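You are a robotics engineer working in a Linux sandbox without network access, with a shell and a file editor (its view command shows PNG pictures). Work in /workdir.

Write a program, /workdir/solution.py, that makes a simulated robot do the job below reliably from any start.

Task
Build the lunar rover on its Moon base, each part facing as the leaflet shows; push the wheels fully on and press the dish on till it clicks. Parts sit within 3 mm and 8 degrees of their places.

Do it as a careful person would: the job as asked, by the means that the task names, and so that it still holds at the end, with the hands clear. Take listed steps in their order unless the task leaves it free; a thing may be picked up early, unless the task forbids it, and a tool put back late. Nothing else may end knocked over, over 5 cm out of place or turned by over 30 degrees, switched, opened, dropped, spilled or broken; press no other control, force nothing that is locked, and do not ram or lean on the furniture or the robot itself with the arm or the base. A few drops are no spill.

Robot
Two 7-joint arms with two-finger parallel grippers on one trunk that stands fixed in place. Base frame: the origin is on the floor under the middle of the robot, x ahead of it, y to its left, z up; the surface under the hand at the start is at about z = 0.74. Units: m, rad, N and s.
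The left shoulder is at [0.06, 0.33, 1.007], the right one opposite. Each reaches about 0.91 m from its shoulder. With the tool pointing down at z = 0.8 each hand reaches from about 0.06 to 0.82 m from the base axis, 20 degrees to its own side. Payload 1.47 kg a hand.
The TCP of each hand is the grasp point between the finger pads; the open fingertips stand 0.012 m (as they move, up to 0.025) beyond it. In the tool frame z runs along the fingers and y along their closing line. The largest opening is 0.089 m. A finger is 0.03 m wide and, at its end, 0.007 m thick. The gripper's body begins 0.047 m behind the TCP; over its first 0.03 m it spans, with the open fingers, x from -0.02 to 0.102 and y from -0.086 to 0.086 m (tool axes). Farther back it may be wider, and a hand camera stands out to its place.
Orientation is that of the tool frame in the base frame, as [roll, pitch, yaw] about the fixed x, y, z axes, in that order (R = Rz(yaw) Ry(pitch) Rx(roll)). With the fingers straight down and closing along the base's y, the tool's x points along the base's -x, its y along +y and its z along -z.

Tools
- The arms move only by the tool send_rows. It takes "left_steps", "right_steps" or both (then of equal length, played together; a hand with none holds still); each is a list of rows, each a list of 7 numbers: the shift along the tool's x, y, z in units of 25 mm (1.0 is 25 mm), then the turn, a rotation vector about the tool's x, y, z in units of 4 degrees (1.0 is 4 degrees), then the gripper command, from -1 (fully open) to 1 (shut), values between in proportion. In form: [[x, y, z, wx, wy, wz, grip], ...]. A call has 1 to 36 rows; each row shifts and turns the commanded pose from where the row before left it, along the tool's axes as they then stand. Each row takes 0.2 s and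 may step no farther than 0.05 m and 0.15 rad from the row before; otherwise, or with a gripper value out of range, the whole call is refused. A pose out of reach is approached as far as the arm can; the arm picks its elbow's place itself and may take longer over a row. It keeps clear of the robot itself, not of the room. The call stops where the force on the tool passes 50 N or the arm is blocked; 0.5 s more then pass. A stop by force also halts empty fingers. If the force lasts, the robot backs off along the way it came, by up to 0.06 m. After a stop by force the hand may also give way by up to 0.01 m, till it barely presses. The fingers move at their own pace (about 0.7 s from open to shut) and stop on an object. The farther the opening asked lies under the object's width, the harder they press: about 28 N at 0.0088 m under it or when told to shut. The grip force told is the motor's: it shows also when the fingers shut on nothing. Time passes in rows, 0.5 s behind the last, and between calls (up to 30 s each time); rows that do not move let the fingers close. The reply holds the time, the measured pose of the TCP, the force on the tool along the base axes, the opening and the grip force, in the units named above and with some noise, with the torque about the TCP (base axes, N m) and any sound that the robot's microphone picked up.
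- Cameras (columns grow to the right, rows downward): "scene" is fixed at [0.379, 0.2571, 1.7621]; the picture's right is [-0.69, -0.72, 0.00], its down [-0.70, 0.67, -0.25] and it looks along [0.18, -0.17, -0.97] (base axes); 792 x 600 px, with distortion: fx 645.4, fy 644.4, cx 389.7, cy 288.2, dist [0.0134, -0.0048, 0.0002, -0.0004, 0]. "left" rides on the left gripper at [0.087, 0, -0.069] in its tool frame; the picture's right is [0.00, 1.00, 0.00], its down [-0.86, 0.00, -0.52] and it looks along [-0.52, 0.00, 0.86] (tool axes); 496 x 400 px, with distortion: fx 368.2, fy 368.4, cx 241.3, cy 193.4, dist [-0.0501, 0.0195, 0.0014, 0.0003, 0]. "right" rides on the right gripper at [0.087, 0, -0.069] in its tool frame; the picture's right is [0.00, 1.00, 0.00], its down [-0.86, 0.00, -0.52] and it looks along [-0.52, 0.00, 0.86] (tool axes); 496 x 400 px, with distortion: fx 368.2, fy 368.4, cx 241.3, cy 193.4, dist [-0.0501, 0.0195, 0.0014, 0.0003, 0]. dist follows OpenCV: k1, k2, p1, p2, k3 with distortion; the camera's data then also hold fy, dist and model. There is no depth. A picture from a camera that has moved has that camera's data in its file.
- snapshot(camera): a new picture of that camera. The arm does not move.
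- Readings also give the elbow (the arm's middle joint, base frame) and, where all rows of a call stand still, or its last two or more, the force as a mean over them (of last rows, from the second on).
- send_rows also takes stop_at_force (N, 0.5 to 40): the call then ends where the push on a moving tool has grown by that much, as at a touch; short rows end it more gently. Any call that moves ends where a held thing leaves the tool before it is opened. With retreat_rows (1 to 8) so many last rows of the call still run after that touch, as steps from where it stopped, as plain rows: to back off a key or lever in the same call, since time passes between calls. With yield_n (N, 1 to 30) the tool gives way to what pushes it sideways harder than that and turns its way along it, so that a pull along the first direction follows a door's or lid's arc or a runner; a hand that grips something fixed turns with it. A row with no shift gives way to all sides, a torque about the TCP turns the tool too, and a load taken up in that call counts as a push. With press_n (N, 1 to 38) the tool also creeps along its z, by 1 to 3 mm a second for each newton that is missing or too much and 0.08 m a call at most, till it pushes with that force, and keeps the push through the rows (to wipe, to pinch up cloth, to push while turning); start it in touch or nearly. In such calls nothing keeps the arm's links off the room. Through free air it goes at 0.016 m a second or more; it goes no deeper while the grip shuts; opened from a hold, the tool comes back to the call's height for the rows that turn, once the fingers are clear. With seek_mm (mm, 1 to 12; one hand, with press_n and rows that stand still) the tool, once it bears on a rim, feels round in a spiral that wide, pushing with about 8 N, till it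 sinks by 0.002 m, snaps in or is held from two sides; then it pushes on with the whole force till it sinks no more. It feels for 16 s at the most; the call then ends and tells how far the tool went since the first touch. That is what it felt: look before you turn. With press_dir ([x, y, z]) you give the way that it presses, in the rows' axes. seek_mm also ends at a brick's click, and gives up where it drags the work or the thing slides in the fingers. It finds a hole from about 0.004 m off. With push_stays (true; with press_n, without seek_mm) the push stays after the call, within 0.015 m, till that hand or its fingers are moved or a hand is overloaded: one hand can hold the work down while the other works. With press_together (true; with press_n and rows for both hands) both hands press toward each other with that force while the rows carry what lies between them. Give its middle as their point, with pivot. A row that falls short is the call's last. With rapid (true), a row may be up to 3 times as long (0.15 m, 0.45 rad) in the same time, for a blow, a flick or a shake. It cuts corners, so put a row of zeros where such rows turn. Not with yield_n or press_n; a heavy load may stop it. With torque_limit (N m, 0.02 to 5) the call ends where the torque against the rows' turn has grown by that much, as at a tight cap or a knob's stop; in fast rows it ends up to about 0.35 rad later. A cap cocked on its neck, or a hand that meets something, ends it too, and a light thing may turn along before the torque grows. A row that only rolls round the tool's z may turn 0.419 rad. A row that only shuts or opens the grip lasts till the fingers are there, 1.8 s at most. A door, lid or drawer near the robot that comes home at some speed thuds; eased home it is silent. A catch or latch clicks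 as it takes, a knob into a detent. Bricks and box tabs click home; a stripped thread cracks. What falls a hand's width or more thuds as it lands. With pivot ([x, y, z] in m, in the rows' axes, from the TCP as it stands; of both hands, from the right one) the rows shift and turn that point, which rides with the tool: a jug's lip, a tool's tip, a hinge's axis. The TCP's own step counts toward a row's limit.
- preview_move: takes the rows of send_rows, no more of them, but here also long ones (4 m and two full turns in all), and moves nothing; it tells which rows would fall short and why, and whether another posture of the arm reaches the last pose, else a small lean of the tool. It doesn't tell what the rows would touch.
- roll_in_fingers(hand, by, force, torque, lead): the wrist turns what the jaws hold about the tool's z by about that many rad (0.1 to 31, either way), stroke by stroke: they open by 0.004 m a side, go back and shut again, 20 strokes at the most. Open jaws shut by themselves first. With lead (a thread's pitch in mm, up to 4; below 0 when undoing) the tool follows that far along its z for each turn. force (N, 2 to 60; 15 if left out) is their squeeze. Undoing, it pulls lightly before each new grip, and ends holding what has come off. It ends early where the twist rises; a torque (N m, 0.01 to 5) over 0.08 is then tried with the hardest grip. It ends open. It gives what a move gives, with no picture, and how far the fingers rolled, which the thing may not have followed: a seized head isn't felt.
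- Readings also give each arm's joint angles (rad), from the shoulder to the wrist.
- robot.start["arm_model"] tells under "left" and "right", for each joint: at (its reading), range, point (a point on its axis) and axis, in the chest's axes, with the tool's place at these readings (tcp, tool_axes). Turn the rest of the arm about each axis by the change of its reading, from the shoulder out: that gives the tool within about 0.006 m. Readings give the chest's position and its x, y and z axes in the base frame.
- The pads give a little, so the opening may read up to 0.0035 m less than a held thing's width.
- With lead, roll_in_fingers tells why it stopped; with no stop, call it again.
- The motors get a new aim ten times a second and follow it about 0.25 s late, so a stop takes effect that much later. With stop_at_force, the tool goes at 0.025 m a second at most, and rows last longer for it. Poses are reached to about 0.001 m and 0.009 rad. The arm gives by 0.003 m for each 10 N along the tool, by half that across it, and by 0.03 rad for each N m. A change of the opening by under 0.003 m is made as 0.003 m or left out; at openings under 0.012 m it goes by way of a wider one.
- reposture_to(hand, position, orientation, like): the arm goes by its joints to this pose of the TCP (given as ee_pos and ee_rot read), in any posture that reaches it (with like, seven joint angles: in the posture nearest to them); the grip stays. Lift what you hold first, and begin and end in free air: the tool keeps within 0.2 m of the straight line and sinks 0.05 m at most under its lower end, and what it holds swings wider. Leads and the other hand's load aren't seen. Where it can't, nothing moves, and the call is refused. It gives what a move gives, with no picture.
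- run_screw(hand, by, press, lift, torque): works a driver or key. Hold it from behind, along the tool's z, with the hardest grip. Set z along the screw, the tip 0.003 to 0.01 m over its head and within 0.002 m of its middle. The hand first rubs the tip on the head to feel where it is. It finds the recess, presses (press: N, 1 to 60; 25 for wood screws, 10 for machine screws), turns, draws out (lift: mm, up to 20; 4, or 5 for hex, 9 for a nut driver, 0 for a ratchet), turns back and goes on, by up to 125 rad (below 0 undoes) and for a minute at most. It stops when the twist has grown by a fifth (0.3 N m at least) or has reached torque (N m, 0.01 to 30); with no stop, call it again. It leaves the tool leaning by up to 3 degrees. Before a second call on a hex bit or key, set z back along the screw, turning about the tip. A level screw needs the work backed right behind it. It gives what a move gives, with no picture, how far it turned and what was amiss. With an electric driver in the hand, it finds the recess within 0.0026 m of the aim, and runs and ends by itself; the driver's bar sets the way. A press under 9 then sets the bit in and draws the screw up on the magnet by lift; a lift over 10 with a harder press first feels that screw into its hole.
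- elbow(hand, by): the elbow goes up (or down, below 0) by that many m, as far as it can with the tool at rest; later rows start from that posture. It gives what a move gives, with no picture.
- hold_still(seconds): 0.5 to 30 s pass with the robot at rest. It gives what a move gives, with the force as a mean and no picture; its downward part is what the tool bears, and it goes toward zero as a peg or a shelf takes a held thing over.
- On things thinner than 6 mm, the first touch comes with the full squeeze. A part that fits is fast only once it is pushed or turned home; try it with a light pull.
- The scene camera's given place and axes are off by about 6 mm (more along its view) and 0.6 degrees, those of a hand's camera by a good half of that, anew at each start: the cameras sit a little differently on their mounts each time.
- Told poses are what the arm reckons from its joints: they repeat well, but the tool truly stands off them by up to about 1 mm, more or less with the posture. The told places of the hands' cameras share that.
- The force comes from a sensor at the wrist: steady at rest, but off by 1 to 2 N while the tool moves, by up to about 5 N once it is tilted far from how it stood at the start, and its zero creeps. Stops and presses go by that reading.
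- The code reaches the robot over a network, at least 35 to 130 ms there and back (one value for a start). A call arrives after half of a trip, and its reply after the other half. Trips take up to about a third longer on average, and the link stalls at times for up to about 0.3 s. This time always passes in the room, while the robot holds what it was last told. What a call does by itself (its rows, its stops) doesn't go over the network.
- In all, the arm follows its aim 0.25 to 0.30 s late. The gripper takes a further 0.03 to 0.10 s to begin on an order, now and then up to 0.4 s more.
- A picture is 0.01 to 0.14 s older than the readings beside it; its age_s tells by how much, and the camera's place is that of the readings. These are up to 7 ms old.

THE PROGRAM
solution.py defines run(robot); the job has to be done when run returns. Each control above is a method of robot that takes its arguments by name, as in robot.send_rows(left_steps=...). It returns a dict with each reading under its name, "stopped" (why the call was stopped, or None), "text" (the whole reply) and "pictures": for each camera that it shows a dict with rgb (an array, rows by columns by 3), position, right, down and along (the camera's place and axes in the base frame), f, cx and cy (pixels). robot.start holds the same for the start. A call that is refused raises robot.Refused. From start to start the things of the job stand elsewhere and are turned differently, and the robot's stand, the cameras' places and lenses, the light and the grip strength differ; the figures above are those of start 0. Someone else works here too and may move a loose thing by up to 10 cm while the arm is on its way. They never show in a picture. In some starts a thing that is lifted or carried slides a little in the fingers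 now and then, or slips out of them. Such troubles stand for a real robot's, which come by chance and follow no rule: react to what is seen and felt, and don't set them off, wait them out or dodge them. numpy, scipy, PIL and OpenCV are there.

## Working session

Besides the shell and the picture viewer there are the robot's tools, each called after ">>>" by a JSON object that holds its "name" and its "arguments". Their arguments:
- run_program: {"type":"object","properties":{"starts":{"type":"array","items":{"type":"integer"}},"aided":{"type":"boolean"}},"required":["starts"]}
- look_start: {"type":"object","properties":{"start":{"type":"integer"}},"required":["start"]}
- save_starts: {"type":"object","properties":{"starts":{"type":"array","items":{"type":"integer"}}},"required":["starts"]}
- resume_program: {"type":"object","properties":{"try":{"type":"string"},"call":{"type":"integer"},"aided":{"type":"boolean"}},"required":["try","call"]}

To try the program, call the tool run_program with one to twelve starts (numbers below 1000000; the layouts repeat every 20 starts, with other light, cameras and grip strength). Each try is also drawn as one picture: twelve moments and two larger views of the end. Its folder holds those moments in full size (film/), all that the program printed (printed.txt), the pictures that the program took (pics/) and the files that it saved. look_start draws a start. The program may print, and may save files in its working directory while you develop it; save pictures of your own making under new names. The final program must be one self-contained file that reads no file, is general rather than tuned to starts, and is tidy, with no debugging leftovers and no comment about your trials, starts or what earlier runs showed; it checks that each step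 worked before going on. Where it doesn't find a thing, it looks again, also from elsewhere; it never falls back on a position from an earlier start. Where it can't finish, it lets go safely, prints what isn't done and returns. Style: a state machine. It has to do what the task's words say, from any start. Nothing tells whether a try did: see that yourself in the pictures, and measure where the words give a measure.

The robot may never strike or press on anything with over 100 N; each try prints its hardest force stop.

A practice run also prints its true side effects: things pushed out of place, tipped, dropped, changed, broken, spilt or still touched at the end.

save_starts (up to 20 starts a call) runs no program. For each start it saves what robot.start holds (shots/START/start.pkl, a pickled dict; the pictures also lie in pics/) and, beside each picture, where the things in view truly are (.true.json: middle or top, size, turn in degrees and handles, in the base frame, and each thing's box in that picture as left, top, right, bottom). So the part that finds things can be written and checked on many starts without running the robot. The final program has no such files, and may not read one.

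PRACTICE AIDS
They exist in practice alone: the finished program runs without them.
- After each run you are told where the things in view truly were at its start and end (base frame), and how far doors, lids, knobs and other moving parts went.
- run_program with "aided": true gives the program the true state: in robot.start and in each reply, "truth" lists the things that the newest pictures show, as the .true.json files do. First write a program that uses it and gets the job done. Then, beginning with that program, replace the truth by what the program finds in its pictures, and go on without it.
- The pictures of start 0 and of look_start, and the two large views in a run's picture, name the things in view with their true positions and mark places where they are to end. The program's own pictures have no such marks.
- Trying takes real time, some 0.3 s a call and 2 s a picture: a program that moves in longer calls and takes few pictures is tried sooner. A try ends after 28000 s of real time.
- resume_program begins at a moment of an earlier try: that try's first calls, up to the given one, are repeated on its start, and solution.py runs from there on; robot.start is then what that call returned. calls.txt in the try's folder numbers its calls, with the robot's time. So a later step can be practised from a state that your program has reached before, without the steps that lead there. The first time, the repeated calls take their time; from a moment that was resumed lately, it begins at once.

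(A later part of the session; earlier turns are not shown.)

```bash
cd /workdir/dev; cat p5_find.py p6_arm.py
```

```text
# ---------------------------------------------------------------- finding the parts

CELL, LAYER = 2.5 * MM, 6 * MM
GRID = np.stack(np.meshgrid(np.arange(0.22, 0.92, CELL), np.arange(-0.6, 0.7, CELL), 0, indexing="ij"), -1)[:, :, 0]
MARGIN = 62  # cells round the grid, for the largest part to lie on
STANDING = (4, 4, 0.1, 0.1, 0.1, 5)  # slack of a thing that stands on a known floor: mm and degrees
ANY_WAY = (3, 3, 3, 6, 6, 6)  # and of one that may lie askew
SURE = dict.fromkeys(SHAPES, 0.35) | {"seat": 0.28, "mast": 0.17}  # the least score of a part from near by
LIKELY = 0.13  # the least score of something worth a closer look


def likeness(thing, view, others, slack=STANDING, **search):
    """Fits a thing where it lies; gives its pose, how well edges and paints agree, and how much of it shows."""
    pose, support = locate_in(frame(thing.middle), thing, view, slack, others, **search)
    agreement, shown = painted(thing.shape, pose, view, others)
    return pose, support * (0.3 + 0.7 * agreement), shown


def from_above(shape, pose):
    """The edges and faces of a shape near the origin that show from straight above."""
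    picture = {"rgb": np.zeros((400, 400, 3)), "f": 1000, "cx": 200, "cy": 200, "right": EY, "down": EX, "along": -EZ}
    view = View(picture, EZ, OPEN, np.eye(4))
    local, nothing = inverse(frame(EZ, view.pose[:3, :3])) @ pose, np.zeros((0, 3, 3))
    spacing = max(2.0, np.ptp(shape.cloud, axis=0).max() / MM / 28)
    return Trace(shape, local, view, nothing, spacing), Skin(shape, local, view, nothing)


def cells_of(points):
    return np.rint((points[..., :2] - GRID[0, 0, :2]) / CELL).astype(np.int32)


def footprint(things):
    """The cells that these things cover."""
    mask = np.zeros(GRID.shape[:2], np.uint8)
    for thing in things:
        cv2.fillConvexPoly(mask, cv2.convexHull(cells_of(thing.cloud)[:, ::-1]), 1)
    return mask > 0


def uprightness(kind, pose):
    """The cosine of a part's tilt from the way that it goes on the rover."""
    return np.hypot(*pose[2, 1:3]) if kind == "wheel" else pose[2, 2]


def upright(thing):
    return uprightness(thing.kind, thing.pose) > 0.97


def overlap(thing, other):
    """Whether two things are too near for both to be there."""
    return np.linalg.norm(np.r_[thing.cloud, [thing.middle]][:, :2] - other.middle[:2], axis=1).min() < 6 * MM


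def credit(thing, doubts):
    """Less than 1 by the number of times that such a part couldn't be taken from there."""
    return 0.8 ** sum(doubt.kind == thing.kind and overlap(thing, doubt) for doubt in doubts)


class Overview:
    """What several views show together: maps of the table's edges and paints, layer by layer."""

    def __init__(self, views):
        self.views, self.layers = views, {}
        self.stacks = []
        for view in views:
            turn = int(round(np.arctan2(view.pose[0, 0], view.pose[1, 0]) * 8 / np.pi))
            edges = [blur(item, 1) for item in np.roll(view.edges, turn, 0)]
            self.stacks.append(np.uint8(255 * np.array([*edges, *view.paints]) * view.free))

    def fuse(self, stacks, height):
        """The means of the views' maps on the grid at that height."""
        total = 0
        for view, stack in zip(self.views, stacks):
            coarse = view.project(GRID[::4, ::4] + (1.5 * CELL, 1.5 * CELL, height))
            pixels = cv2.resize(coarse.astype(np.float32), GRID.shape[1::-1])
            total = total + np.array([cv2.remap(item, pixels, None, cv2.INTER_LINEAR) for item in [*stack, view.free]])
        return total[:-1] / (total[-1] + 0.3)

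    def layer(self, index):
        """Edges in eight directions and the six paints, at that many layers over the trays' floor."""
        if index not in self.layers:
            maps = np.uint8(self.fuse(self.stacks, FLOORS[1] + index * LAYER) + 0.5)
            self.layers[index] = np.pad(maps, ((0, 0), (MARGIN, MARGIN), (MARGIN, MARGIN)))
        return self.layers[index]

    def correlate(self, points, channels, weights, corner, size):
        """For each cell of a window, the weighted mean of the maps at these points round it."""
        mean = np.zeros(size, np.float32)
        cells = np.rint(points / (CELL, CELL, LAYER)).astype(int) + (*(corner + MARGIN), 0)
        for (x, y, z), channel, share in zip(cells, channels, weights / np.cumsum(weights)):
            cv2.accumulateWeighted(self.layer(z)[channel, x:x + size[0], y:y + size[1]], mean, share)
        return mean / 255

    def candidates(self, model, floor, region, count):
        """Where a thing may lie on a floor the way that the model does, each place with its likeliest turns."""
        rest = shifted(model.pose, -model.middle * (1, 1, 0))
        trace, skin = from_above(model.shape, rest)
        period = 360 // np.sum(symmetries(model.kind)[:, :3, :3] @ rest[2, :3] @ rest[2, :3] > 0.999)
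        yaws = np.arange(0, period, 4 if model.kind in ("base", "chassis") else 15) * DEG
        across, few = np.arctan2(trace.normal[:, 1], trace.normal[:, 0]), slice(None, None, len(skin.points) // 40 + 1)
        cells = np.argwhere(region)
        corner, size = window = cells.min(0), np.ptp(cells, axis=0) + 1
        lengthwise, scores = np.cos(2 * across) > 0, np.empty((len(yaws), *size), np.float32)
        for k, yaw in enumerate(yaws):
            pose = planar(0, 0, floor - FLOORS[1], yaw) @ rest
            directions = np.rint((across - yaw) * 8 / np.pi).astype(int) % 8
            one, other = (self.correlate(apply(pose, trace.points[half]), directions[half], trace.weight[half], *window)
                          for half in (lengthwise, ~lengthwise))
            paints = self.correlate(apply(pose, skin.points[few]), 8 + skin.paints[few], skin.weight[few], *window)
            scores[k] = np.sqrt(one * other) * (0.15 + 0.85 * paints)
        scores *= region[corner[0]:corner[0] + size[0], corner[1]:corner[1] + size[1]]
        best, found = scores.max(0), []
        peaks = np.argwhere((best == cv2.dilate(best, np.ones((11, 11), np.uint8))) & (best > 0))
        for peak in peaks[np.argsort(-best[tuple(peaks.T)])[:count]]:
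            low = np.maximum(peak - 4, 0)
            near = scores[:, low[0]:peak[0] + 5, low[1]:peak[1] + 5]
            tops = near.max((1, 2))
            for k in np.flatnonzero(tops >= np.max([np.roll(tops, 1), np.roll(tops, -1)], 0).clip(0.8 * tops.max())):
                cell = corner + low + np.unravel_index(np.argmax(near[k]), near[k].shape)
                pose = planar(*GRID[tuple(cell)][:2], floor, yaws[k]) @ rest
                found.append((tops[k], Thing(model.kind, pose, model.shape)))
        return found

    def facing(self, point, radius):
        """The views that show what lies round a point, the best first."""
        ring = point + np.r_[circle(radius, 0, 2, 8), np.zeros((1, 3))]
        shown = [view.shows(ring[None]).mean() - 0.1 * np.linalg.norm(view.project(point) / view.size - 0.5)
                 for view in self.views]
        return [self.views[k] for k in np.argsort(shown)[::-1] if shown[k] > 0.45]

    def weigh(self, thing, others):
        """Fits a thing in every view that shows it, sets it to their mean and gives its score."""
        size = np.ptp(thing.shape.cloud, axis=0).max()
        fits = [likeness(thing, view, others, reach=4) for view in self.facing(thing.middle, size / 3)]
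        if not fits:
            return 0.0
        poses, scores, shown = map(np.array, zip(*fits))
        weights = shown * (scores + 0.1)
        middle = frame(thing.middle)
        twists = [twist_of(inverse(middle) @ pose @ inverse(thing.pose) @ middle) for pose in poses]
        thing.pose = middle @ nudge(np.average(twists, 0, weights + 1e-9)) @ inverse(middle) @ thing.pose
        return weights @ scores / (weights.sum() + 0.05)

    @cached_property
    def wood(self):
        """The cells of the table's bare top."""
        return blur(self.fuse([[view.wood * view.free] for view in self.views], TABLE)[0], 2) > 0.05

    @cached_property
    def table(self):
        """The cells of the table and of what lies on it, short of what stands at its back."""
        cells = np.uint8(cv2.morphologyEx(np.uint8(self.wood), cv2.MORPH_OPEN, np.ones((3, 3), np.uint8)))
        return (np.cumsum(cells[::-1], 0)[::-1] > 3) & (np.cumsum(cells.mean(1) > 0.3) > 3)[:, None]

    def spots(self):
        """Roomy places on the bare table, those that both arms reach best first."""
        bare = self.wood & self.table & (np.cumsum(self.table, 0) * CELL > 0.045)  # its front face looks like its top
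        room = cv2.distanceTransform(np.pad(np.uint8(bare), 1), cv2.DIST_L2, 5)[1:-1, 1:-1] * CELL
        spots = GRID[::4, ::4][room[::4, ::4] > 0.036] + EZ * TABLE
        return spots[np.argsort(np.hypot(spots[:, 0], np.abs(spots[:, 1]) + 0.33))]

    def on_table(self, thing):
        """Whether a thing stands on the table's own top rather than in a tray."""
        foot = thing.cloud[thing.cloud[:, 2] < thing.cloud[:, 2].min() + 5 * MM]
        ring = circle(np.linalg.norm(foot - foot.mean(0), axis=1).max() + 6 * MM, 0, 2, 24) + foot.mean(0)
        shown = [view.shows(ring[None])[0] * ~hidden(apply(inverse(view.pose), ring), view.blockers([thing]))
                 for view in self.views]
        wood = [lookup(view.wood, view.project(ring[None]))[0] for view in self.views]
        return np.sum(np.multiply(shown, wood)) > 0.15 * np.sum(shown)

    def trust(self, thing, doubts):
        """How likely it is beforehand that a thing lies there like that."""
        cell = tuple(np.clip(cells_of(thing.middle), 0, np.array(GRID.shape[:2]) - 1))
        return (1.0 if upright(thing) else 0.7) * (1.0 if self.table[cell] else 0.6) * credit(thing, doubts)

    def search(self, models, floors, count, known, doubts):
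        """Up to that many things that lie like one of the models, each on one of the floors (height and cells)."""
        trials = [trial for model in models for floor, region in floors if region.any()
                  for trial in self.candidates(model, floor, region, count + 5)]
        trials.sort(key=lambda trial: -trial[0] * self.trust(trial[1], doubts) ** 2)
        places = []
        while trials and len(places) < count + 3:
            first = trials[0][1]
            rivals = sorted((trial for trial in trials if overlap(first, trial[1])), key=lambda trial: -trial[0])
            trials = [trial for trial in trials[1:] if trial not in rivals]
            weighed = [(np.sqrt(score * self.weigh(thing, known)), thing)
                       for score, thing in rivals[:5] if score > 0.7 * rivals[0][0]]
            places.append(max(weighed, key=lambda trial: trial[0] * (1.0 if upright(trial[1]) else 0.95)))
        found = []
        for score, thing in sorted(places, key=lambda trial: -trial[0] * self.trust(trial[1], doubts)):
            if score > LIKELY and len(found) < count and not any(overlap(thing, other) for other in found):
                found.append(thing)
        return found

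    def loose_parts(self, wanted, standing, doubts):
        """Finds so many parts of each kind; they may have fallen on the base or the chassis that stand there."""
        found = []
        for kind in ("chassis", "wheel", "fender", "seat", "dish", "camera", "console", "mast"):
            if not wanted[kind]:
                continue
            free, floors = ~footprint(standing[2:] + found), []
            for carrier, top in reversed(list(zip(standing, (15 * MM, 33.7 * MM)))):
                floors.append((carrier.pose[2, 3] + top, free & footprint([carrier])))
                free &= ~footprint([carrier])
            propped = [np.eye(4)] * (kind == "fender")  # its tray keeps a fender from leaning over
            models = [Thing(kind, rest) for rest in propped + rests(kind)]
            for thing in self.search(models, floors + [(FLOORS[1], free)], wanted[kind], standing + found, doubts):
                if thing.cloud[:, 2].min() < FLOORS[1] + 3 * MM:
                    floor = FLOORS[not self.on_table(thing)]
                    thing.pose = shifted(thing.pose, EZ * (floor - thing.cloud[:, 2].min()))
                found.append(thing)
        return found


def nearest_like(kind, pose, other):
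    """Of the poses in which a part looks the same, the one turned least from another."""
    return min(pose @ symmetries(kind), key=lambda like: gap_between(like, other)[1])


def half_turn(thing):
    about = frame(thing.middle)
    return Thing(thing.kind, about @ planar(0, 0, 0, np.pi) @ inverse(about) @ thing.pose)


def closer_look(thing, view, others):
    """The pose and score of a part from near by; it may also lie the other way round, or leaning."""
    search = {"reach": 30, "turns": (-6, -3, 0, 3, 6)}
    pose, score, _ = likeness(thing, view, others, **search)
    for option, slack, margin in ((half_turn(thing), STANDING, 1.15), (Thing(thing.kind, pose), ANY_WAY, 1.3)):
        other, better, _ = likeness(option, view, others, slack, **search)
        if better > margin * score:
            pose, score = other, better
    return nearest_like(thing.kind, pose, thing.pose), score


def seen_in_place(thing, views, others):
    """Fits a part near its place to the views: its pose, its support, and how much of it shows at best."""
    starts = [thing.pose] + [locate(thing.shape, thing.pose, view, ANY_WAY, others)[0] for view in views]
    fits = [refine(thing.shape, start, views, (2, 2, 2, 3, 3, 3), others) for start in starts]
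    if thing.kind == "console":
        fits.append(refine(thing.shape, half_turn(thing).pose, views, (2, 2, 2, 3, 3, 3), others))
    pose, support = max(fits, key=lambda fit: fit[1] * (1.1 if fit is fits[0] else 1.0))
    return pose, support, max(painted(thing.shape, thing.pose, view, others)[1] for view in views)
# ---------------------------------------------------------------- the arms

UPPER_ARM, FOREARM = 0.298, 0.351
GIVE = 0.3 * MM  # how far the arm gives for each newton
MAX_PRESS = 39  # N
HAND_BALLS = np.array([(0, 0, 0, 25), (0, 0, -40, 45), (0, 40, -85, 45), (0, -40, -85, 45), (80, 0, -70, 35),
                       (0, 0, -140, 50), (0, 0, -195, 50), (0, 0, -247, 55)]) * MM


def pointing(lean, spin):
    """The tool's axes when it is headed by spin and then leant from straight down by lean."""
    return rot(lean) @ rot(EZ * spin) @ DOWN


def lean_of(poses):
    axis = np.cross(-EZ, poses[..., :3, 2])
    return unit(axis) * np.arctan2(np.linalg.norm(axis, axis=-1), -poses[..., 2, 2])[..., None]


def spin_of(poses):
    upright = np.swapaxes(rot(lean_of(poses)), -1, -2) @ poses[..., :3, :3] @ DOWN
    return np.arctan2(upright[..., 1, 0], upright[..., 0, 0])


def corner(side, other, opposite):
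    """The angle between two sides of a triangle."""
    return np.arccos(np.clip((side ** 2 + other ** 2 - opposite ** 2) / (2 * side * other), -1, 1))


class Arm:
    """One arm with its gripper and camera. Rows are steps from the pose last asked for: that is aim."""

    def __init__(self, robot, name):
        self.robot, self.name, self.reply = robot, name, robot.start
        self.side = 1 if name == "left" else -1
        self.shoulder = np.array([0.06, 0.33 * self.side, self.reply["chest position"][2]])
        self.aim = self.home = self.tool
        self.parking = frame((0.42, 0.43 * self.side, 1.04), pointing((0, 0, 0), np.pi))
        self.grip = -1.0
        self.eye = np.eye(4)
        self.zero = np.zeros(3)  # what the wrist read before its last touch

    def read(self, what):
        return np.array(self.reply[f"{self.name}_{what}"], float)

    @property
    def tool(self):
        return frame(self.read("ee_pos"), Rotation.from_euler("xyz", self.read("ee_rot")).as_matrix())

    @property
    def opening(self):
        return float(self.read("opening"))

    @property
    def force(self):
        return self.read("wrist_force")

    def wrist(self, poses):
        """Where the wrist is for these tool poses, seen from the shoulder."""
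        along = poses[..., :3, 2]
        back = self.shoulder - (poses[..., :3, 3] - 0.247 * along)
        return 0.076 * unit(back - np.sum(back * along, -1, keepdims=True) * along) - back

    def balls(self, pose):
        """Hand and forearm at a tool pose, as balls: their middles and radii."""
        wrist = self.wrist(pose)
        out, angle = unit(wrist), corner(UPPER_ARM, np.linalg.norm(wrist), FOREARM)
        elbow = UPPER_ARM * (np.cos(angle) * out + np.sin(angle) * unit(EZ - out[2] * out))
        return (np.r_[apply(pose, HAND_BALLS[:, :3]), self.shoulder + np.linspace(wrist, elbow, 6)],
                np.r_[HAND_BALLS[:, 3], np.full(6, 0.06)])

    def posture(self, poses):
        """For tool poses: how far the wrist is from the shoulder, its roll from one stop, and the spin for that."""
        out = self.wrist(poses)
        bearing = np.arctan2(out[..., 1], out[..., 0])
        roll = (self.side * (spin_of(poses) - bearing)) % (2 * np.pi)
        return np.linalg.norm(out, axis=-1), roll, bearing + self.side * roll

    def joints(self, pose, spin):
        """Roughly the joint angles that give a tool pose with the elbow up."""
        wrist = self.wrist(pose)
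        reach, bearing = np.linalg.norm(wrist), np.arctan2(wrist[1], wrist[0])
        shoulder = np.arccos(wrist[2] / reach) - corner(UPPER_ARM, reach, FOREARM) - 10.2 * DEG
        elbow = 202.9 * DEG - corner(UPPER_ARM, FOREARM, reach)
        lean = np.arcsin(pose[:2, 2] @ unit(wrist[:2]))
        return np.array([-self.side * bearing, shoulder, 0, elbow, 0, np.pi - shoulder - elbow - lean,
                         self.side * (spin - bearing) - np.pi])

    @property
    def spin(self):
        """The tool's heading, with the whole turns that the wrist has made."""
        _, roll, spin = self.posture(self.aim)
        turns = round((self.read("joint angles")[6] + np.pi - roll) / (2 * np.pi))
        return spin + self.side * 2 * np.pi * turns

    def row(self, start, end):
        twist = twist_of(inverse(start) @ end)
        return [*(twist[:3] / 0.025).tolist(), *(twist[3:] / (4 * DEG)).tolist(), self.grip]

    def arrive(self, reply, goal):
        """Takes in the reply to a move; tells whether the tool got to its goal."""
        self.reply = reply
        distance, angle = gap_between(goal, self.tool)
        arrived = not reply["stopped"] and distance < 4 * MM and angle < 2.5 * DEG
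        self.aim = goal @ nudge(twist_of(inverse(goal) @ self.tool) * (0.5 if arrived else 1.0))
        return arrived

    def send(self, poses, **options):
        """Goes through the poses, a row to each; tells whether it got to the last."""
        for first in range(0, len(poses), 36):
            chain = [self.aim] + poses[first:first + 36]
            rows = [self.row(start, end) for start, end in zip(chain, chain[1:])]
            if not self.arrive(self.robot.send_rows(**{f"{self.name}_steps": rows}, **options), chain[-1]):
                return False
        return True

    def path(self, start, goals, pace=0.035):
        """Poses in straight lines through the goals, turning the way round that the wrist allows."""
        poses, spin = [], self.spin if start is self.aim else self.posture(start)[2]
        for goal in goals:
            turn = wrap(spin_of(goal) - spin)
            if abs(turn) > 10 * DEG:
                turn = self.posture(goal)[2] - spin
            shift, lean = goal[:3, 3] - start[:3, 3], lean_of(goal) - lean_of(start)
            count = int(max(np.linalg.norm(shift) / pace, (abs(turn) + np.linalg.norm(lean)) / 0.145)) + 1
            for share in np.arange(1, count + 1) / count:
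                axes = pointing(lean_of(start) + share * lean, spin + share * turn)
                poses.append(frame(start[:3, 3] + share * shift, axes))
            poses.append(goal)
            start, spin = goal, spin + turn
        return poses

    def glide(self, *goals, pace=0.035, **options):
        return self.send(self.path(self.aim, goals, pace), **options)

    def swing(self, goal):
        """Goes through free air in short stages by the joints, so that the elbow stays up."""
        poses = self.path(self.aim, [goal], pace=0.01)
        spins = np.unwrap([self.spin, *spin_of(np.array(poses))])[1:]
        stages = int(gap_between(self.aim, goal)[0] / 0.13) + 1
        for k in np.arange(1, stages + 1) * len(poses) // stages - 1:
            angles = Rotation.from_matrix(poses[k][:3, :3]).as_euler("xyz")
            try:
                reply = self.robot.reposture_to(hand=self.name, position=poses[k][:3, 3].tolist(),
                                                orientation=angles.tolist(),
                                                like=self.joints(poses[k], spins[k]).tolist())
            except self.robot.Refused:
                return self.glide(goal)
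            if not self.arrive(reply, poses[k]) and reply["stopped"]:
                return False
        return self.send([goal])

    def settle(self, goal):
        """Takes out the last millimetre by what the arm reads."""
        for _ in range(2):
            distance, angle = gap_between(goal, self.tool)
            if distance > 0.6 * MM or angle > 0.7 * DEG:
                self.aim = self.tool
                self.send([goal])

    def touch(self, goal, leeway=5 * MM):
        """Comes straight down on something; tells whether it is felt at the goal, or no more than leeway sooner."""
        self.glide(shifted(goal, EZ * (self.aim[2, 3] - goal[2, 3])))
        self.zero = self.force
        self.glide(shifted(goal, EZ * 2 * MM), pace=0.003, stop_at_force=2)
        for _ in range(9):
            if self.force[2] - self.zero[2] > 0.9:
                return self.tool[2, 3] - goal[2, 3] < leeway
            self.send([shifted(self.aim, -EZ * 0.7 * MM)])
        return False

        """The fingers go that far apart with the next rows; 0 grips."""
        self.grip = float(np.clip(1 - 2 * opening / OPEN, -1, 1))

    def spread(self, opening):
        self.set_grip(opening)
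        self.send([self.aim])

    def look(self):
        self.reply = self.robot.hold_still(seconds=0.5)
        picture = self.robot.snapshot(camera=self.name)["pictures"][self.name]
        return View(picture, self.read("ee_pos"), self.opening, self.eye)

    def viewpoint(self, target, distance, roll, slant):
        """The tool pose whose camera looks at the target from that far, slant off straight down."""
        out = np.array(target) - self.shoulder
        heading = np.arctan2(out[1], out[0]) + self.side * roll
        camera = rot(EZ * heading) @ rot(EY * (CAMERA_PITCH - slant)) @ DOWN @ MOUNT[:3, :3]
        return frame(target - distance * camera[:, 2], camera) @ inverse(MOUNT)


def push(arms, shifts, rows=1):
    """Shifts several hands at once; tells whether a click was heard."""
    steps = {f"{arm.name}_steps": [arm.row(arm.tool, shifted(arm.tool, shift / rows))] * rows
             for arm, shift in zip(arms, shifts)}
    reply = arms[0].robot.send_rows(**steps)
    for arm in arms:
        arm.reply = reply
        arm.aim = arm.tool
    return any(sound in str(reply.get("heard")) for sound in ("click", "snap"))


def press_down(holder, presser):
    """Presses harder step by step until it clicks, the holder keeping the balance; tells whether it clicked."""
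    arms, lowest, clicked = (holder, presser), presser.tool[2, 3] - 7 * MM, False
    for _ in range(50):
        hold, load = (arm.force - arm.zero for arm in arms)
        if clicked or load[2] > MAX_PRESS or presser.tool[2, 3] < lowest:
            break
        steps = np.clip((0.6 * load[2] + 3.5 - hold[2]) * GIVE, -0.5 * MM, MM), 0.7 * MM * (hold[2] > 0.5 * load[2])
        clicked = push(arms, [force * (1, 1, 0) * GIVE / 4 - EZ * step for force, step in zip((hold, load), steps)])
    push(arms, [EZ * (arm.force - arm.zero)[2] * GIVE for arm in arms], rows=8)
    push(arms, [EZ * 0.024] * 2, rows=8)
    return clicked
```

```bash
cd /workdir/dev; cat p7_plan.py
```

```text
# ---------------------------------------------------------------- grips and their planning

# Where each part can be held: closing axis, middle of the grip (mm), width (mm), and a cost.
HOLDS = {
    "chassis": [(EX, (0, -6, 30), 84.8, 0)],
    "wheel": [(EY, (0, 0, 0), 53.4, 0), (EX, (0, 0, 20), 17.2, 4)],
    "fender": [(EX, (12.8, 0, 26.5), 40.4, 0), (EY, (-1, 0, 23), 21.8, 1)],
    "seat": [(EY, (0, 14.2, 40), 5.6, 0), (EY, (0, 0.2, 14.2), 33.4, 1), (EX, (0, 14, 36), 33.4, 2)],
    "console": [(EY, (0, 0, 34), 15.6, 0), (EX, (0, 0, 34), 27.5, 0.5)],
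    "camera": [(EX, (0, 2, 32), 15.4, 0), (EY, (0, -3.5, 30), 34.4, 2)],
    "mast": [(EY, (0, 0, 28), 11.8, 0), (EY, (0, 0, 56.5), 16, 3)],
    "dish": [(EY, (0, 0, 29), 12, 0), (EY, (0, 0, 19.5), 54, 12)],
}
SPREAD = 5 * MM  # how far each finger stands off a part before the grip
RELEASE = 3.5 * MM  # and after it
MAX_STRETCH = 0.63
MAX_COST = 40
HAND_GAP = 0.04  # the least room between the two arms


@dataclass(eq=False)
class Grip:
    """The tool's pose in a part's axes, the width held, and how poor a grip that is."""
    pose: np.ndarray
    width: float
    cost: float

    def opening(self, gap):
        return min(max(self.width + 2 * gap, 0.014), OPEN)


def box_distance(points, low, high):
    return np.linalg.norm(np.maximum(np.maximum(low - points, points - high), 0), axis=1).min(initial=1.0)


@lru_cache(64)
def hand_boxes(width, opening):
    """The room that the hand takes while it comes in open and shuts: boxes in the tool's axes, for y > 0."""
    tip, inner, outer = finger_reach(width) + MM, width / 2, opening / 2
    return np.array([[(-0.016, inner, -0.050), (0.016, outer + 0.008, tip)],
                     [(-0.009, inner, -0.050), (0.009, outer + 0.016, tip - 0.012)],
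                     [(-0.020, inner, -0.050), (0.020, outer + 0.038, tip - 0.045)],
                     [(-0.048, 0, -0.300), (0.045, 0.075, -0.042)],
                     [(0.045, 0, -0.100), (0.106, 0.025, -0.046)]])


@lru_cache(64)
def hand_corners(width, opening):
    boxes = hand_boxes(width, opening)
    corners = np.concatenate([boxes[:, ends, (0, 1, 2)] for ends in product((0, 1), repeat=3)])
    return np.r_[corners, corners * (1, -1, 1)]


@lru_cache(None)
def grips(kind):
    """All the ways to hold a part: the fingers leant about the closing axis, shifted, deep or shallow."""
    found = []
    for (axis, middle, width, cost), sign, lean in product(HOLDS[kind], (1, -1), np.arange(-180, 180, 10)):
        closing, width = sign * axis, width * MM
        along = rot(closing * lean * DEG) @ -EZ
        axes = np.array([np.cross(closing, along), closing, along]).T
        local = (SHAPES[kind].cloud - np.array(middle) * MM) @ axes
        wider = local[np.abs(local[:, 1]) > width / 2 + 0.6 * MM] / MM
        for depth, shift in product((4, 7, 10, 13), (0, -7, 7, -11, 11)):
            if local[:, 2].min() / MM < depth - 62 and kind != "chassis":
                continue
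            if np.any((np.abs(wider[:, 0] - shift) < 17) & (np.abs(wider[:, 2] - depth + 18) < 20)):
                continue
            tcp = np.array(middle) * MM + axes @ (shift * MM, 0, depth * MM - finger_reach(width))
            weakness = max(0, 10 - depth) ** 2 / 12 + shift ** 2 / 70
            found.append(Grip(frame(tcp, axes), width, cost + weakness))
    return found


class Room:
    """What the hand must keep clear of: the things seen, the table, and whatever stands behind them."""

    def __init__(self, things, extent):
        self.cloud = np.concatenate([np.zeros((0, 3))] + [thing.cloud for thing in things])
        self.backs = np.array([(np.cos(angle), np.sin(angle), -0.55) for angle in (0, 15 * DEG)])
        self.limits = (extent[:, :2] @ self.backs[:, :2].T).max(0) + 0.025 + self.backs[:, 2] * TABLE
        self.floor = FLOORS[1]

    def around(self, points, radius=0.15):
        """The part of the room round something that stands at these points."""
        room = copy(self)
        room.cloud = self.cloud[np.linalg.norm(self.cloud[:, :2] - points.mean(0)[:2], axis=1) < radius]
        room.floor = min(self.floor, points[:, 2].min())
        return room

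    def clearance(self, tool, width, opening):
        lowest = apply(tool, hand_corners(width, opening))[:, 2].min()
        points = apply(inverse(tool), self.cloud[self.cloud[:, 2] > lowest - 6 * MM])
        points[:, 1] = np.abs(points[:, 1])
        return min(lowest - self.floor, *(box_distance(points, *box) for box in hand_boxes(width, opening)))

    def overhang(self, tool):
        """How far the hand's camera stands out over where nothing has been looked at."""
        return max(0.0, (self.backs @ apply(tool, (0.105, 0, -0.05)) - self.limits).max())

    def top_along(self, start, end, radius):
        """The height of the tallest thing within radius of a line."""
        way, points = (end - start)[:2], self.cloud[:, :2] - start[:2]
        share = np.clip(points @ way / max(way @ way, 1e-9), 0, 1)
        near = np.linalg.norm(points - share[:, None] * way, axis=1) < radius
        return self.cloud[near, 2].max(initial=TABLE + 0.03)


def strain(arm, tools):
    """How hard these tool poses are for an arm; infinite where it can't take them."""
    def beyond(values, scale):
        return (np.maximum(values, 0) / scale) ** 2

    lean = np.arccos(np.clip(-tools[..., 2, 2], -1, 1)) / DEG
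    cost = np.full(lean.shape, np.inf)
    upright = lean < 52
    if upright.any():
        tools, lean = tools[upright], lean[upright]
        stretch, roll, _ = arm.posture(tools)
        from_stop = np.minimum(roll, 2 * np.pi - roll) / DEG
        radius = np.linalg.norm(arm.wrist(tools)[:, :2], axis=1)
        x, y = np.moveaxis(tools[:, :2, :3] @ HAND_BALLS[:, :3].T + tools[:, :2, 3:], 1, 0)
        possible = (stretch < MAX_STRETCH) & (radius > 0.17) & ((y * arm.side).min(1) > -0.24) & (y.min(1) > -0.51)
        cost[upright] = np.where(possible, 0, np.inf) + (
            lean / 10 + beyond(lean, 25) + beyond(stretch - 0.59, 0.02) + beyond(0.26 - radius, 0.02)
            + beyond(0.27 - x.min(1), 0.015) + beyond(25 - from_stop, 12) + beyond(8 - from_stop, 3))
    return cost


class Site:
    """One end of a move: the poses that a part has or may take there, and what they cost with each grip."""

    def __init__(self, arm, kind, pose, room, gap, options, watch=None):
        self.room, self.gap, self.options = room.around(Thing(kind, pose).cloud), gap, options
        self.poses = pose @ symmetries(kind)
        self.tools = self.poses @ np.array([grip.pose for grip in options])[:, None]
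        corners = np.array([hand_corners(grip.width, grip.opening(gap)).T for grip in options])
        lowest = (self.tools[..., 2, :3] @ corners).min(-1) + self.tools[..., 2, 3]
        self.costs = np.full(lowest.shape, np.inf)
        self.costs[lowest > self.room.floor + MM] = strain(arm, self.tools[lowest > self.room.floor + MM])
        if watch is not None:
            seen = self.tools[..., :2, 3] + 0.05 * self.tools[..., :2, 0]
            self.costs += np.linalg.norm(seen - watch[:2], axis=-1) / 0.04
        self.bounds, self.chosen = self.costs.min(1), {}

    def best(self, index):
        """The least cost of a grip here, and the part's pose for it."""
        if index not in self.chosen:
            grip, least, pose = self.options[index], MAX_COST, None
            for k in np.argsort(self.costs[index]):
                if self.costs[index, k] >= least:
                    break
                tool = self.tools[index, k]
                clear = self.room.clearance(tool, grip.width, grip.opening(self.gap)) / MM
                cost = self.costs[index, k] + max(0, 5 - clear) ** 2 / 2.5 + self.room.overhang(tool) / 0.004
                if clear > 1 and cost < least:
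                    least, pose = cost, self.poses[k]
            self.bounds[index], self.chosen[index] = np.inf if pose is None else least, pose
        return self.bounds[index], self.chosen[index]

    def usable(self):
        return any(self.best(index)[0] < MAX_COST / 2 for index in np.argsort(self.bounds))


@dataclass(eq=False)
class Move:
    """A part taken by one arm with one grip from one pose to another."""
    arm: Arm
    thing: Thing
    grip: Grip
    start: np.ndarray
    end: np.ndarray
    cost: float


def best_move(sources, targets, limit=MAX_COST):
    """The cheapest move from one of the sources (arm, part and site) to that arm's target site, or None."""
    move, limit = None, min(limit, MAX_COST)
    for arm, thing, source in sources:
        own, target = np.array([grip.cost for grip in source.options]), targets[arm]
        bounds = own + source.bounds + target.bounds
        for index in np.argsort(bounds):
            if bounds[index] >= limit:
                break
            picking, start = source.best(index)
            if own[index] + picking + target.bounds[index] < limit:
                placing, end = target.best(index)
                if own[index] + picking + placing < limit:
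                    limit = own[index] + picking + placing
                    move = Move(arm, thing, source.options[index], start, end, limit)
    return move


def touches(arm, point, room):
    """The best tool poses that set the shut fingertips on a point from above, each with its cost."""
    room, found = room.around(point[None]), []
    for spin, axis, lean in product(range(0, 360, 20), (EX, EY), range(-40, 41, 10)):
        axes = rot(EZ * spin * DEG) @ DOWN @ rot(axis * lean * DEG)
        edge = np.r_[-np.sign(axes[2, :2].round(3)) * (0.014, 0.007), finger_reach(0)]
        tool = frame(point - axes @ edge, axes)
        cost = strain(arm, tool[None])[0] + room.overhang(tool) / 0.004
        if cost < np.inf and (lean or axis is EX) and room.clearance(shifted(tool, EZ * 8 * MM), 0, 0) > 3 * MM:
            found.append((cost, tool))
    return sorted(found, key=lambda touch: touch[0])[:120]


def separation(balls, others):
    return (np.linalg.norm(balls[0][:, None] - others[0], axis=2) - balls[1][:, None] - others[1]).min()


def passes(arm, goal, others, gap):
    """Whether an arm keeps that gap to the other arm's balls all the way from its parking place to a goal."""
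    return all(separation(arm.balls(pose), others) > gap for pose in arm.path(arm.parking, [goal]))


def best_pair(arms, points, room):
    """The cheapest way for two arms to touch a point each, one after the other: its cost and the tool poses."""
    options = [[(cost, tool, arm.balls(tool)) for cost, tool in touches(arm, point, room)]
               for arm, point in zip(arms, points)]
    pairs = [(one[0] + other[0] + (max(0, 0.07 - separation(one[2], other[2])) / 0.012) ** 2, one, other)
             for one, other in product(*options)]
    for cost, one, other in sorted(pairs, key=lambda pair: pair[0])[:1500]:
        if separation(one[2], other[2]) > HAND_GAP and passes(arms[1], shifted(other[1], EZ * 0.03), one[2], HAND_GAP):
            return cost, (one[1], other[1])
    return np.inf, None


def lookout(arm, target, distance, slant, room, others=None, roll=0):
    """The easiest tool pose for a look at a target, clear of the other arm's balls; None if there is none."""
    options = list(product(np.arange(15, 350, 10) * DEG, (0, 6, 12)))
    tools = np.array([arm.viewpoint(target, distance, turn, (slant - less) * DEG) for turn, less in options])
    costs = strain(arm, tools) + [abs(turn - roll) + less / 3 for turn, less in options]
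    for k in np.argsort(costs):
        if costs[k] < np.inf and not room.overhang(tools[k]) and (not others or passes(arm, tools[k], others, 0.06)):
            return tools[k]
    return None
```

```bash
cd /workdir/dev; sed -n 1,290p p8_build.py
```

```text
# ---------------------------------------------------------------- the job

SURVEY = {"left": ((0.44, 0.12, 5), (0.66, 0.14, 24), (0.66, 0.40, 22), (0.44, 0.42, 5)),  # x, y and slant
          "right": ((0.44, -0.05, 5), (0.66, -0.06, 24), (0.66, -0.29, 22), (0.44, -0.31, 5))}
IN_HAND = (3, 0.3, 3, 0.7, 5, 0.7)  # slack of a part between the fingers, in the tool's axes
SEEN = 0.3  # the least support of something that is there
GATE = 2.5 * MM  # how far before its stud, axle or socket a part is lined up
REAR_BOX, DISH_KNOB = np.array([7, 78, 51.6]) * MM, np.array([0, 0, 32.6]) * MM
MAX_SETBACKS, MAX_MOVES = 10, 50


class Builder:
    """The state machine: each state is a method that gives the next one."""

    def __init__(self, robot):
        self.robot = robot
        self.arms = [Arm(robot, name) for name in ("left", "right")]
        self.places = leaflet()
        self.base = Thing("base", frame(EZ * TABLE))
        self.loose, self.doubts, self.spots, self.extent = [], [], [], None
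        self.place = self.places[0]  # the leaflet's step in hand
        self.move = self.target = None  # the move in hand, and where it goes: that step's place or a bare spot
        self.held = None  # the pose of the held part in the tool's axes
        self.calibrated = set()
        self.surveys = self.moves = self.setbacks = self.misses = 0
        self.clicked = self.inspected = False

    def run(self):
        state = self.survey
        while state:
            try:
                state = state()
            except self.robot.Refused as refusal:
                again = self.survey if self.held is None else self.put_aside
                state = None if state == self.finish else self.setback(f"refused: {refusal}", again)

    def setback(self, reason, state):
        print(f"{self.place.kind}: {reason}")
        self.setbacks += 1
        if self.setbacks <= MAX_SETBACKS:
            return state
        return self.put_aside if self.held is not None and self.setbacks <= MAX_SETBACKS + 2 else self.finish

    def give_up(self, thing, reason):
        """A part wasn't as thought: it is looked for anew, and the rover checked if it lay by that."""
        self.doubts.append(thing)
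        if thing in self.loose:
            self.loose.remove(thing)
        return self.setback(reason, self.inspect if self.by_rover(thing) else self.survey)

    # ------------------------------------------------------------ what is known

    @property
    def built(self):
        return [place.part for place in self.places if place.part]

    def things(self, but=None):
        return [thing for thing in [self.base] + self.built + self.loose if thing is not but]

    def room(self, but=None):
        return Room(self.things(but), self.extent)

    def by_rover(self, thing):
        return self.places[0].done and gap_between(thing.pose, self.base.pose)[0] < 0.16

    def host(self, place):
        """The pose of what a place is on."""
        return next((thing.pose for thing in [self.base] + self.built if thing.kind == place.host), np.eye(4))

    def goal(self, place):
        return self.host(place) @ place.pose

    def seat(self, place):
        """The pose in which a part comes to rest in its place."""
        return self.goal(place) @ SAG.get(place.kind, np.eye(4))

    def way(self, place):
        return self.host(place)[:3, :3] @ place.way

    def error(self, place, pose):
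        """How far a part at this pose is short of its place, off to the side of it, and turned from it."""
        middle, goal, way = SHAPES[place.kind].middle, self.goal(place), self.way(place)
        shift = apply(self.seat(place), middle) - apply(pose, middle)
        turn = rotvec(inverse(goal) @ pose @ min(symmetries(place.kind), key=lambda s: gap_between(goal, pose @ s)[1]))
        if len(symmetries(place.kind)) > 1:
            turn = np.cross(turn, place.way)
        return shift @ way, np.linalg.norm(np.cross(shift, way)), np.linalg.norm(turn)

    def rover(self, kinds):
        """The parts of these kinds that are in their places, as one shape in the base's axes; and the others."""
        parts = [place.part for place in self.places if place.done] + [self.base]
        parts, shape = [part for part in parts if part.kind in kinds], Shape()
        for part in parts:
            shape.add(part.shape, inverse(self.base.pose) @ part.pose)
        return shape, [thing for thing in self.things() if thing not in parts]

    def move_rover(self, pose):
        change = planar(*pose[:2, 3], TABLE, yaw_of(pose)) @ inverse(self.base.pose)
        for thing in [self.base] + self.built:
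            thing.pose = change @ thing.pose

    def forget(self, place):
        """A part isn't in its place, and so neither is what was on it."""
        place.part, place.done = None, False
        self.clicked &= place.kind != "dish"
        for other in self.places:
            if other.host == place.kind:
                self.forget(other)

    def other(self, arm):
        return next(item for item in self.arms if item is not arm)

    # ------------------------------------------------------------ getting about

    def load(self, arm):
        return self.move.thing if self.held is not None and arm is self.move.arm else None

    def headroom(self, arm, pose, top):
        """How far a tool pose must rise for the hand and its load to pass over that height."""
        points = apply(pose, hand_corners(arm.opening, arm.opening))
        if self.load(arm):
            points = np.r_[points, apply(pose @ self.held, self.move.thing.shape.cloud)]
        return max(0.0, top + 0.02 - points[:, 2].min())

    def travel(self, arm, goal, back=EZ):
        """Rises, and goes across to a pose that lies back from the goal just enough to clear all things."""
        if self.extent is None:
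            return arm.swing(goal)
        room, start = self.room(self.load(arm)), arm.aim
        top = room.top_along(start[:3, 3], goal[:3, 3], 0.13)
        start = shifted(start, EZ * self.headroom(arm, start, top))
        end = shifted(goal, back / back[2] * self.headroom(arm, goal, top))
        overhangs = [room.overhang(pose) for pose in arm.path(arm.aim, [start, end])]
        lift = EZ * min(2 * (max(overhangs) - max(overhangs[0], overhangs[-1])), 0.06)
        arm.glide(shifted(start, lift))
        return not arm.reply["stopped"] and arm.swing(shifted(end, lift)) and (not lift.any() or arm.glide(end))

    def make_way(self, arm):
        """Parks the other arm; tells whether it is out of the way."""
        other = self.other(arm)
        return gap_between(other.aim, other.parking)[0] < 0.02 or self.travel(other, other.parking)

    def look_from(self, arm, tool):
        self.make_way(arm)
        arm.set_grip(OPEN)
        self.travel(arm, tool)
        return arm.look()

    def tool_for(self, back):
        """The tool's pose for the held part to stand that far short of where it goes."""
        goal = shifted(self.goal(self.target), -self.way(self.target) * back)
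        planned = self.move.end @ self.move.grip.pose
        return min(goal @ symmetries(self.target.kind) @ inverse(self.held),
                   key=lambda tool: gap_between(tool, planned)[1])

    def let_go(self):
        """Opens a little, backs off, opens wide and looks."""
        arm, thing = self.move.arm, self.move.thing
        thing.pose, self.held = arm.tool @ self.held, None
        arm.spread(min(arm.opening + 2 * RELEASE + MM, OPEN))
        top = Room(self.things() + [thing], self.extent).top_along(arm.aim[:3, 3], arm.aim[:3, 3], 0.07)
        back = max(0.05, (self.headroom(arm, arm.aim, top) - 0.015) / -arm.aim[2, 2])
        arm.glide(arm.aim @ frame(-EZ * back), pace=0.01)
        arm.spread(OPEN)
        return arm.look()

    # ------------------------------------------------------------ measuring

    def find_rover(self, view, slack, others=()):
        """The base's pose by the chassis and the parts on its studs; None if they don't show there."""
        body, rest = self.rover(("chassis", "fender", "seat", "console", "camera"))
        rest = [thing for thing in rest if thing in self.built] + list(others)
        pose, support = locate(body, self.base.pose, view, slack, rest, reach=36, turns=(-3, -1.5, 0, 1.5, 3), tries=2)
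        plausible = gap_between(pose, self.base.pose)[0] < 3 * MM or painted(body, pose, view, rest)[0] > 0.7
        return pose if support > SEEN and plausible else None

    def measure_rover(self, view, others=()):
        pose = self.find_rover(view, STANDING, others)
        if pose is not None:
            self.move_rover(pose)
        return pose is not None

    def measure_held(self, view):
        """Follows the held part if it has slid; tells whether it is seen between the fingers."""
        thing, pads = self.move.thing, view.tool @ frame(EZ * (finger_reach(view.opening) - 8 * MM))
        thing.pose = view.tool @ self.held
        if view.opening < EMPTY:
            return False
        fits = [locate_in(pads, thing, view, IN_HAND, reach=45, turns=np.arange(-turns, turns + 1) * step,
                          axis=pads[:3, 1], depths=np.arange(-3, 4) * step, tries=3) for turns, step in ((3, 2), (9, 4))]
        pose, support = max(fits, key=lambda fit: fit[1])
        pose = nearest_like(thing.kind, pose, thing.pose)
        moved = np.linalg.norm(view.project(apply(pose, thing.shape.cloud)) - view.project(thing.cloud), axis=1)
        if support > SEEN and moved.mean() > 2:
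            thing.pose, self.held = pose, inverse(view.tool) @ pose
        return support > SEEN

    def measure_host(self, view):
        """Finds what the held part goes on, in the same picture as the part."""
        thing = self.move.thing
        if self.target.host == "base":
            view = self.other(self.move.arm).look()
            seen, support = locate(thing.shape, thing.pose, view, (4, 4, 0.1, 0.1, 0.1, 1), reach=8)
            pose, backing = locate(self.base.shape, self.base.pose, view, STANDING, [Thing(thing.kind, seen)])
            if min(support, backing) > SEEN:
                self.move_rover(thing.pose @ inverse(seen) @ pose)
            return min(support, backing) > SEEN
        if self.target.host and not self.measure_rover(view, [thing]):
            return False
        if self.target.host == "mast":
            mast = self.built[-1]
            mast.pose = locate(mast.shape, mast.pose, view, (0.4, 0.4, 0.3, 1.5, 1.5, 1), [thing], reach=6)[0]
        return True

    def judge(self, place, pose, support):
        """Takes note of how a part was seen to sit in its place."""
        short, aside, turn = self.error(place, pose)
        place.done = support > SEEN and np.hypot(short, aside) < 2.5 * MM and turn < 7.5 * DEG
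        place.part.pose = pose if support > SEEN and not place.done else self.seat(place)

    # ------------------------------------------------------------ planning

    def site(self, arm, place, options, but):
        watch = self.base.middle if place.host else None
        return Site(arm, place.kind, self.goal(place), self.room(but), RELEASE, options, watch)

    def sources(self, things):
        return [(arm, thing, Site(arm, thing.kind, thing.pose, self.room(thing), SPREAD, grips(thing.kind)))
                for arm in self.arms for thing in things]

    def targets(self, place):
        return {arm: self.site(arm, place, grips(place.kind), place.part) for arm in self.arms}

    def blocker(self, place):
        """The nearest of the later steps, if no hand can get at this place any more; else None."""
        later = [other for other in self.places[self.places.index(place):] if other.done and other.kind != place.kind]
        if later and not any(site.usable() for site in self.targets(place).values()):
            return min(later, key=lambda other: np.linalg.norm(other.part.middle - self.goal(place)[:3, 3]))
        return None

    def asides(self, kind, rest):
        """Places on the bare table where a part could lie that way."""
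        reach = np.linalg.norm(apply(rest, SHAPES[kind].cloud)[:, :2], axis=1).max()
        things = self.things(self.move.thing if self.held is not None else None)
        room, spots = Room(things + [doubt for doubt in self.doubts if doubt.kind == "spot"], self.extent), []
        for spot in self.spots:
            if (len(spots) < 6 and all(np.linalg.norm(spot - other) > 0.08 for other in spots)
                    and np.linalg.norm(room.cloud[:, :2] - spot[:2], axis=1).min() > reach + 0.01):
                spots.append(spot)
        yaws = (0, 90) if kind == "wheel" else range(0, 360, 90)
        return [Place(kind, None, planar(*spot, yaw * DEG) @ rest, -EZ, 0.015) for spot in spots for yaw in yaws]

    def plan_relay(self, place, sources):
        """A move to a bare spot from where a part can go on to its place, or else to lie there more upright."""
        best, limit, targets = (None, None), np.inf, self.targets(place)
        for rest in rests(place.kind):
            for aside in self.asides(place.kind, rest):
                move = best_move(sources, self.targets(aside), limit)
                if move:
                    onward = best_move(self.sources([Thing(place.kind, aside.pose)]), targets)
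                    gain = uprightness(place.kind, rest) - uprightness(place.kind, move.start)
                    cost = move.cost + (onward.cost if onward else 300 - 100 * gain if gain > 0.1 else np.inf)
                    if cost < limit:
                        best, limit = (move, aside), cost
            if limit < 2 * MAX_COST:
                break
        return best

    def replan(self, targets):
        """Picks the place that the part goes to most easily as it is now held; tells whether there is any."""
        grip, limit = Grip(inverse(self.held), self.move.grip.width, 0), MAX_COST
        for target in targets:
            cost, end = self.site(self.move.arm, target, [grip], self.move.thing).best(0)
            if cost < limit:
                limit, self.target, self.move.grip, self.move.end = cost, target, grip, end
        return limit < MAX_COST

    # ------------------------------------------------------------ states

    def survey(self):
        """Looks over the whole table, from other places each time, and lists what lies there."""
        views, shift = [], self.surveys % 3
        self.surveys += 1
        for arm in self.arms:
            own = [self.look_from(arm, arm.viewpoint((x, y + 0.05 * shift * arm.side, TABLE), 0.42, 25 * DEG,
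                                                     (slant + 4 * shift) * DEG)) for x, y, slant in SURVEY[arm.name]]
            eye = None if arm.name in self.calibrated else calibrate(own)
            if eye is not None:
                arm.eye = eye
                self.calibrated.add(arm.name)
```

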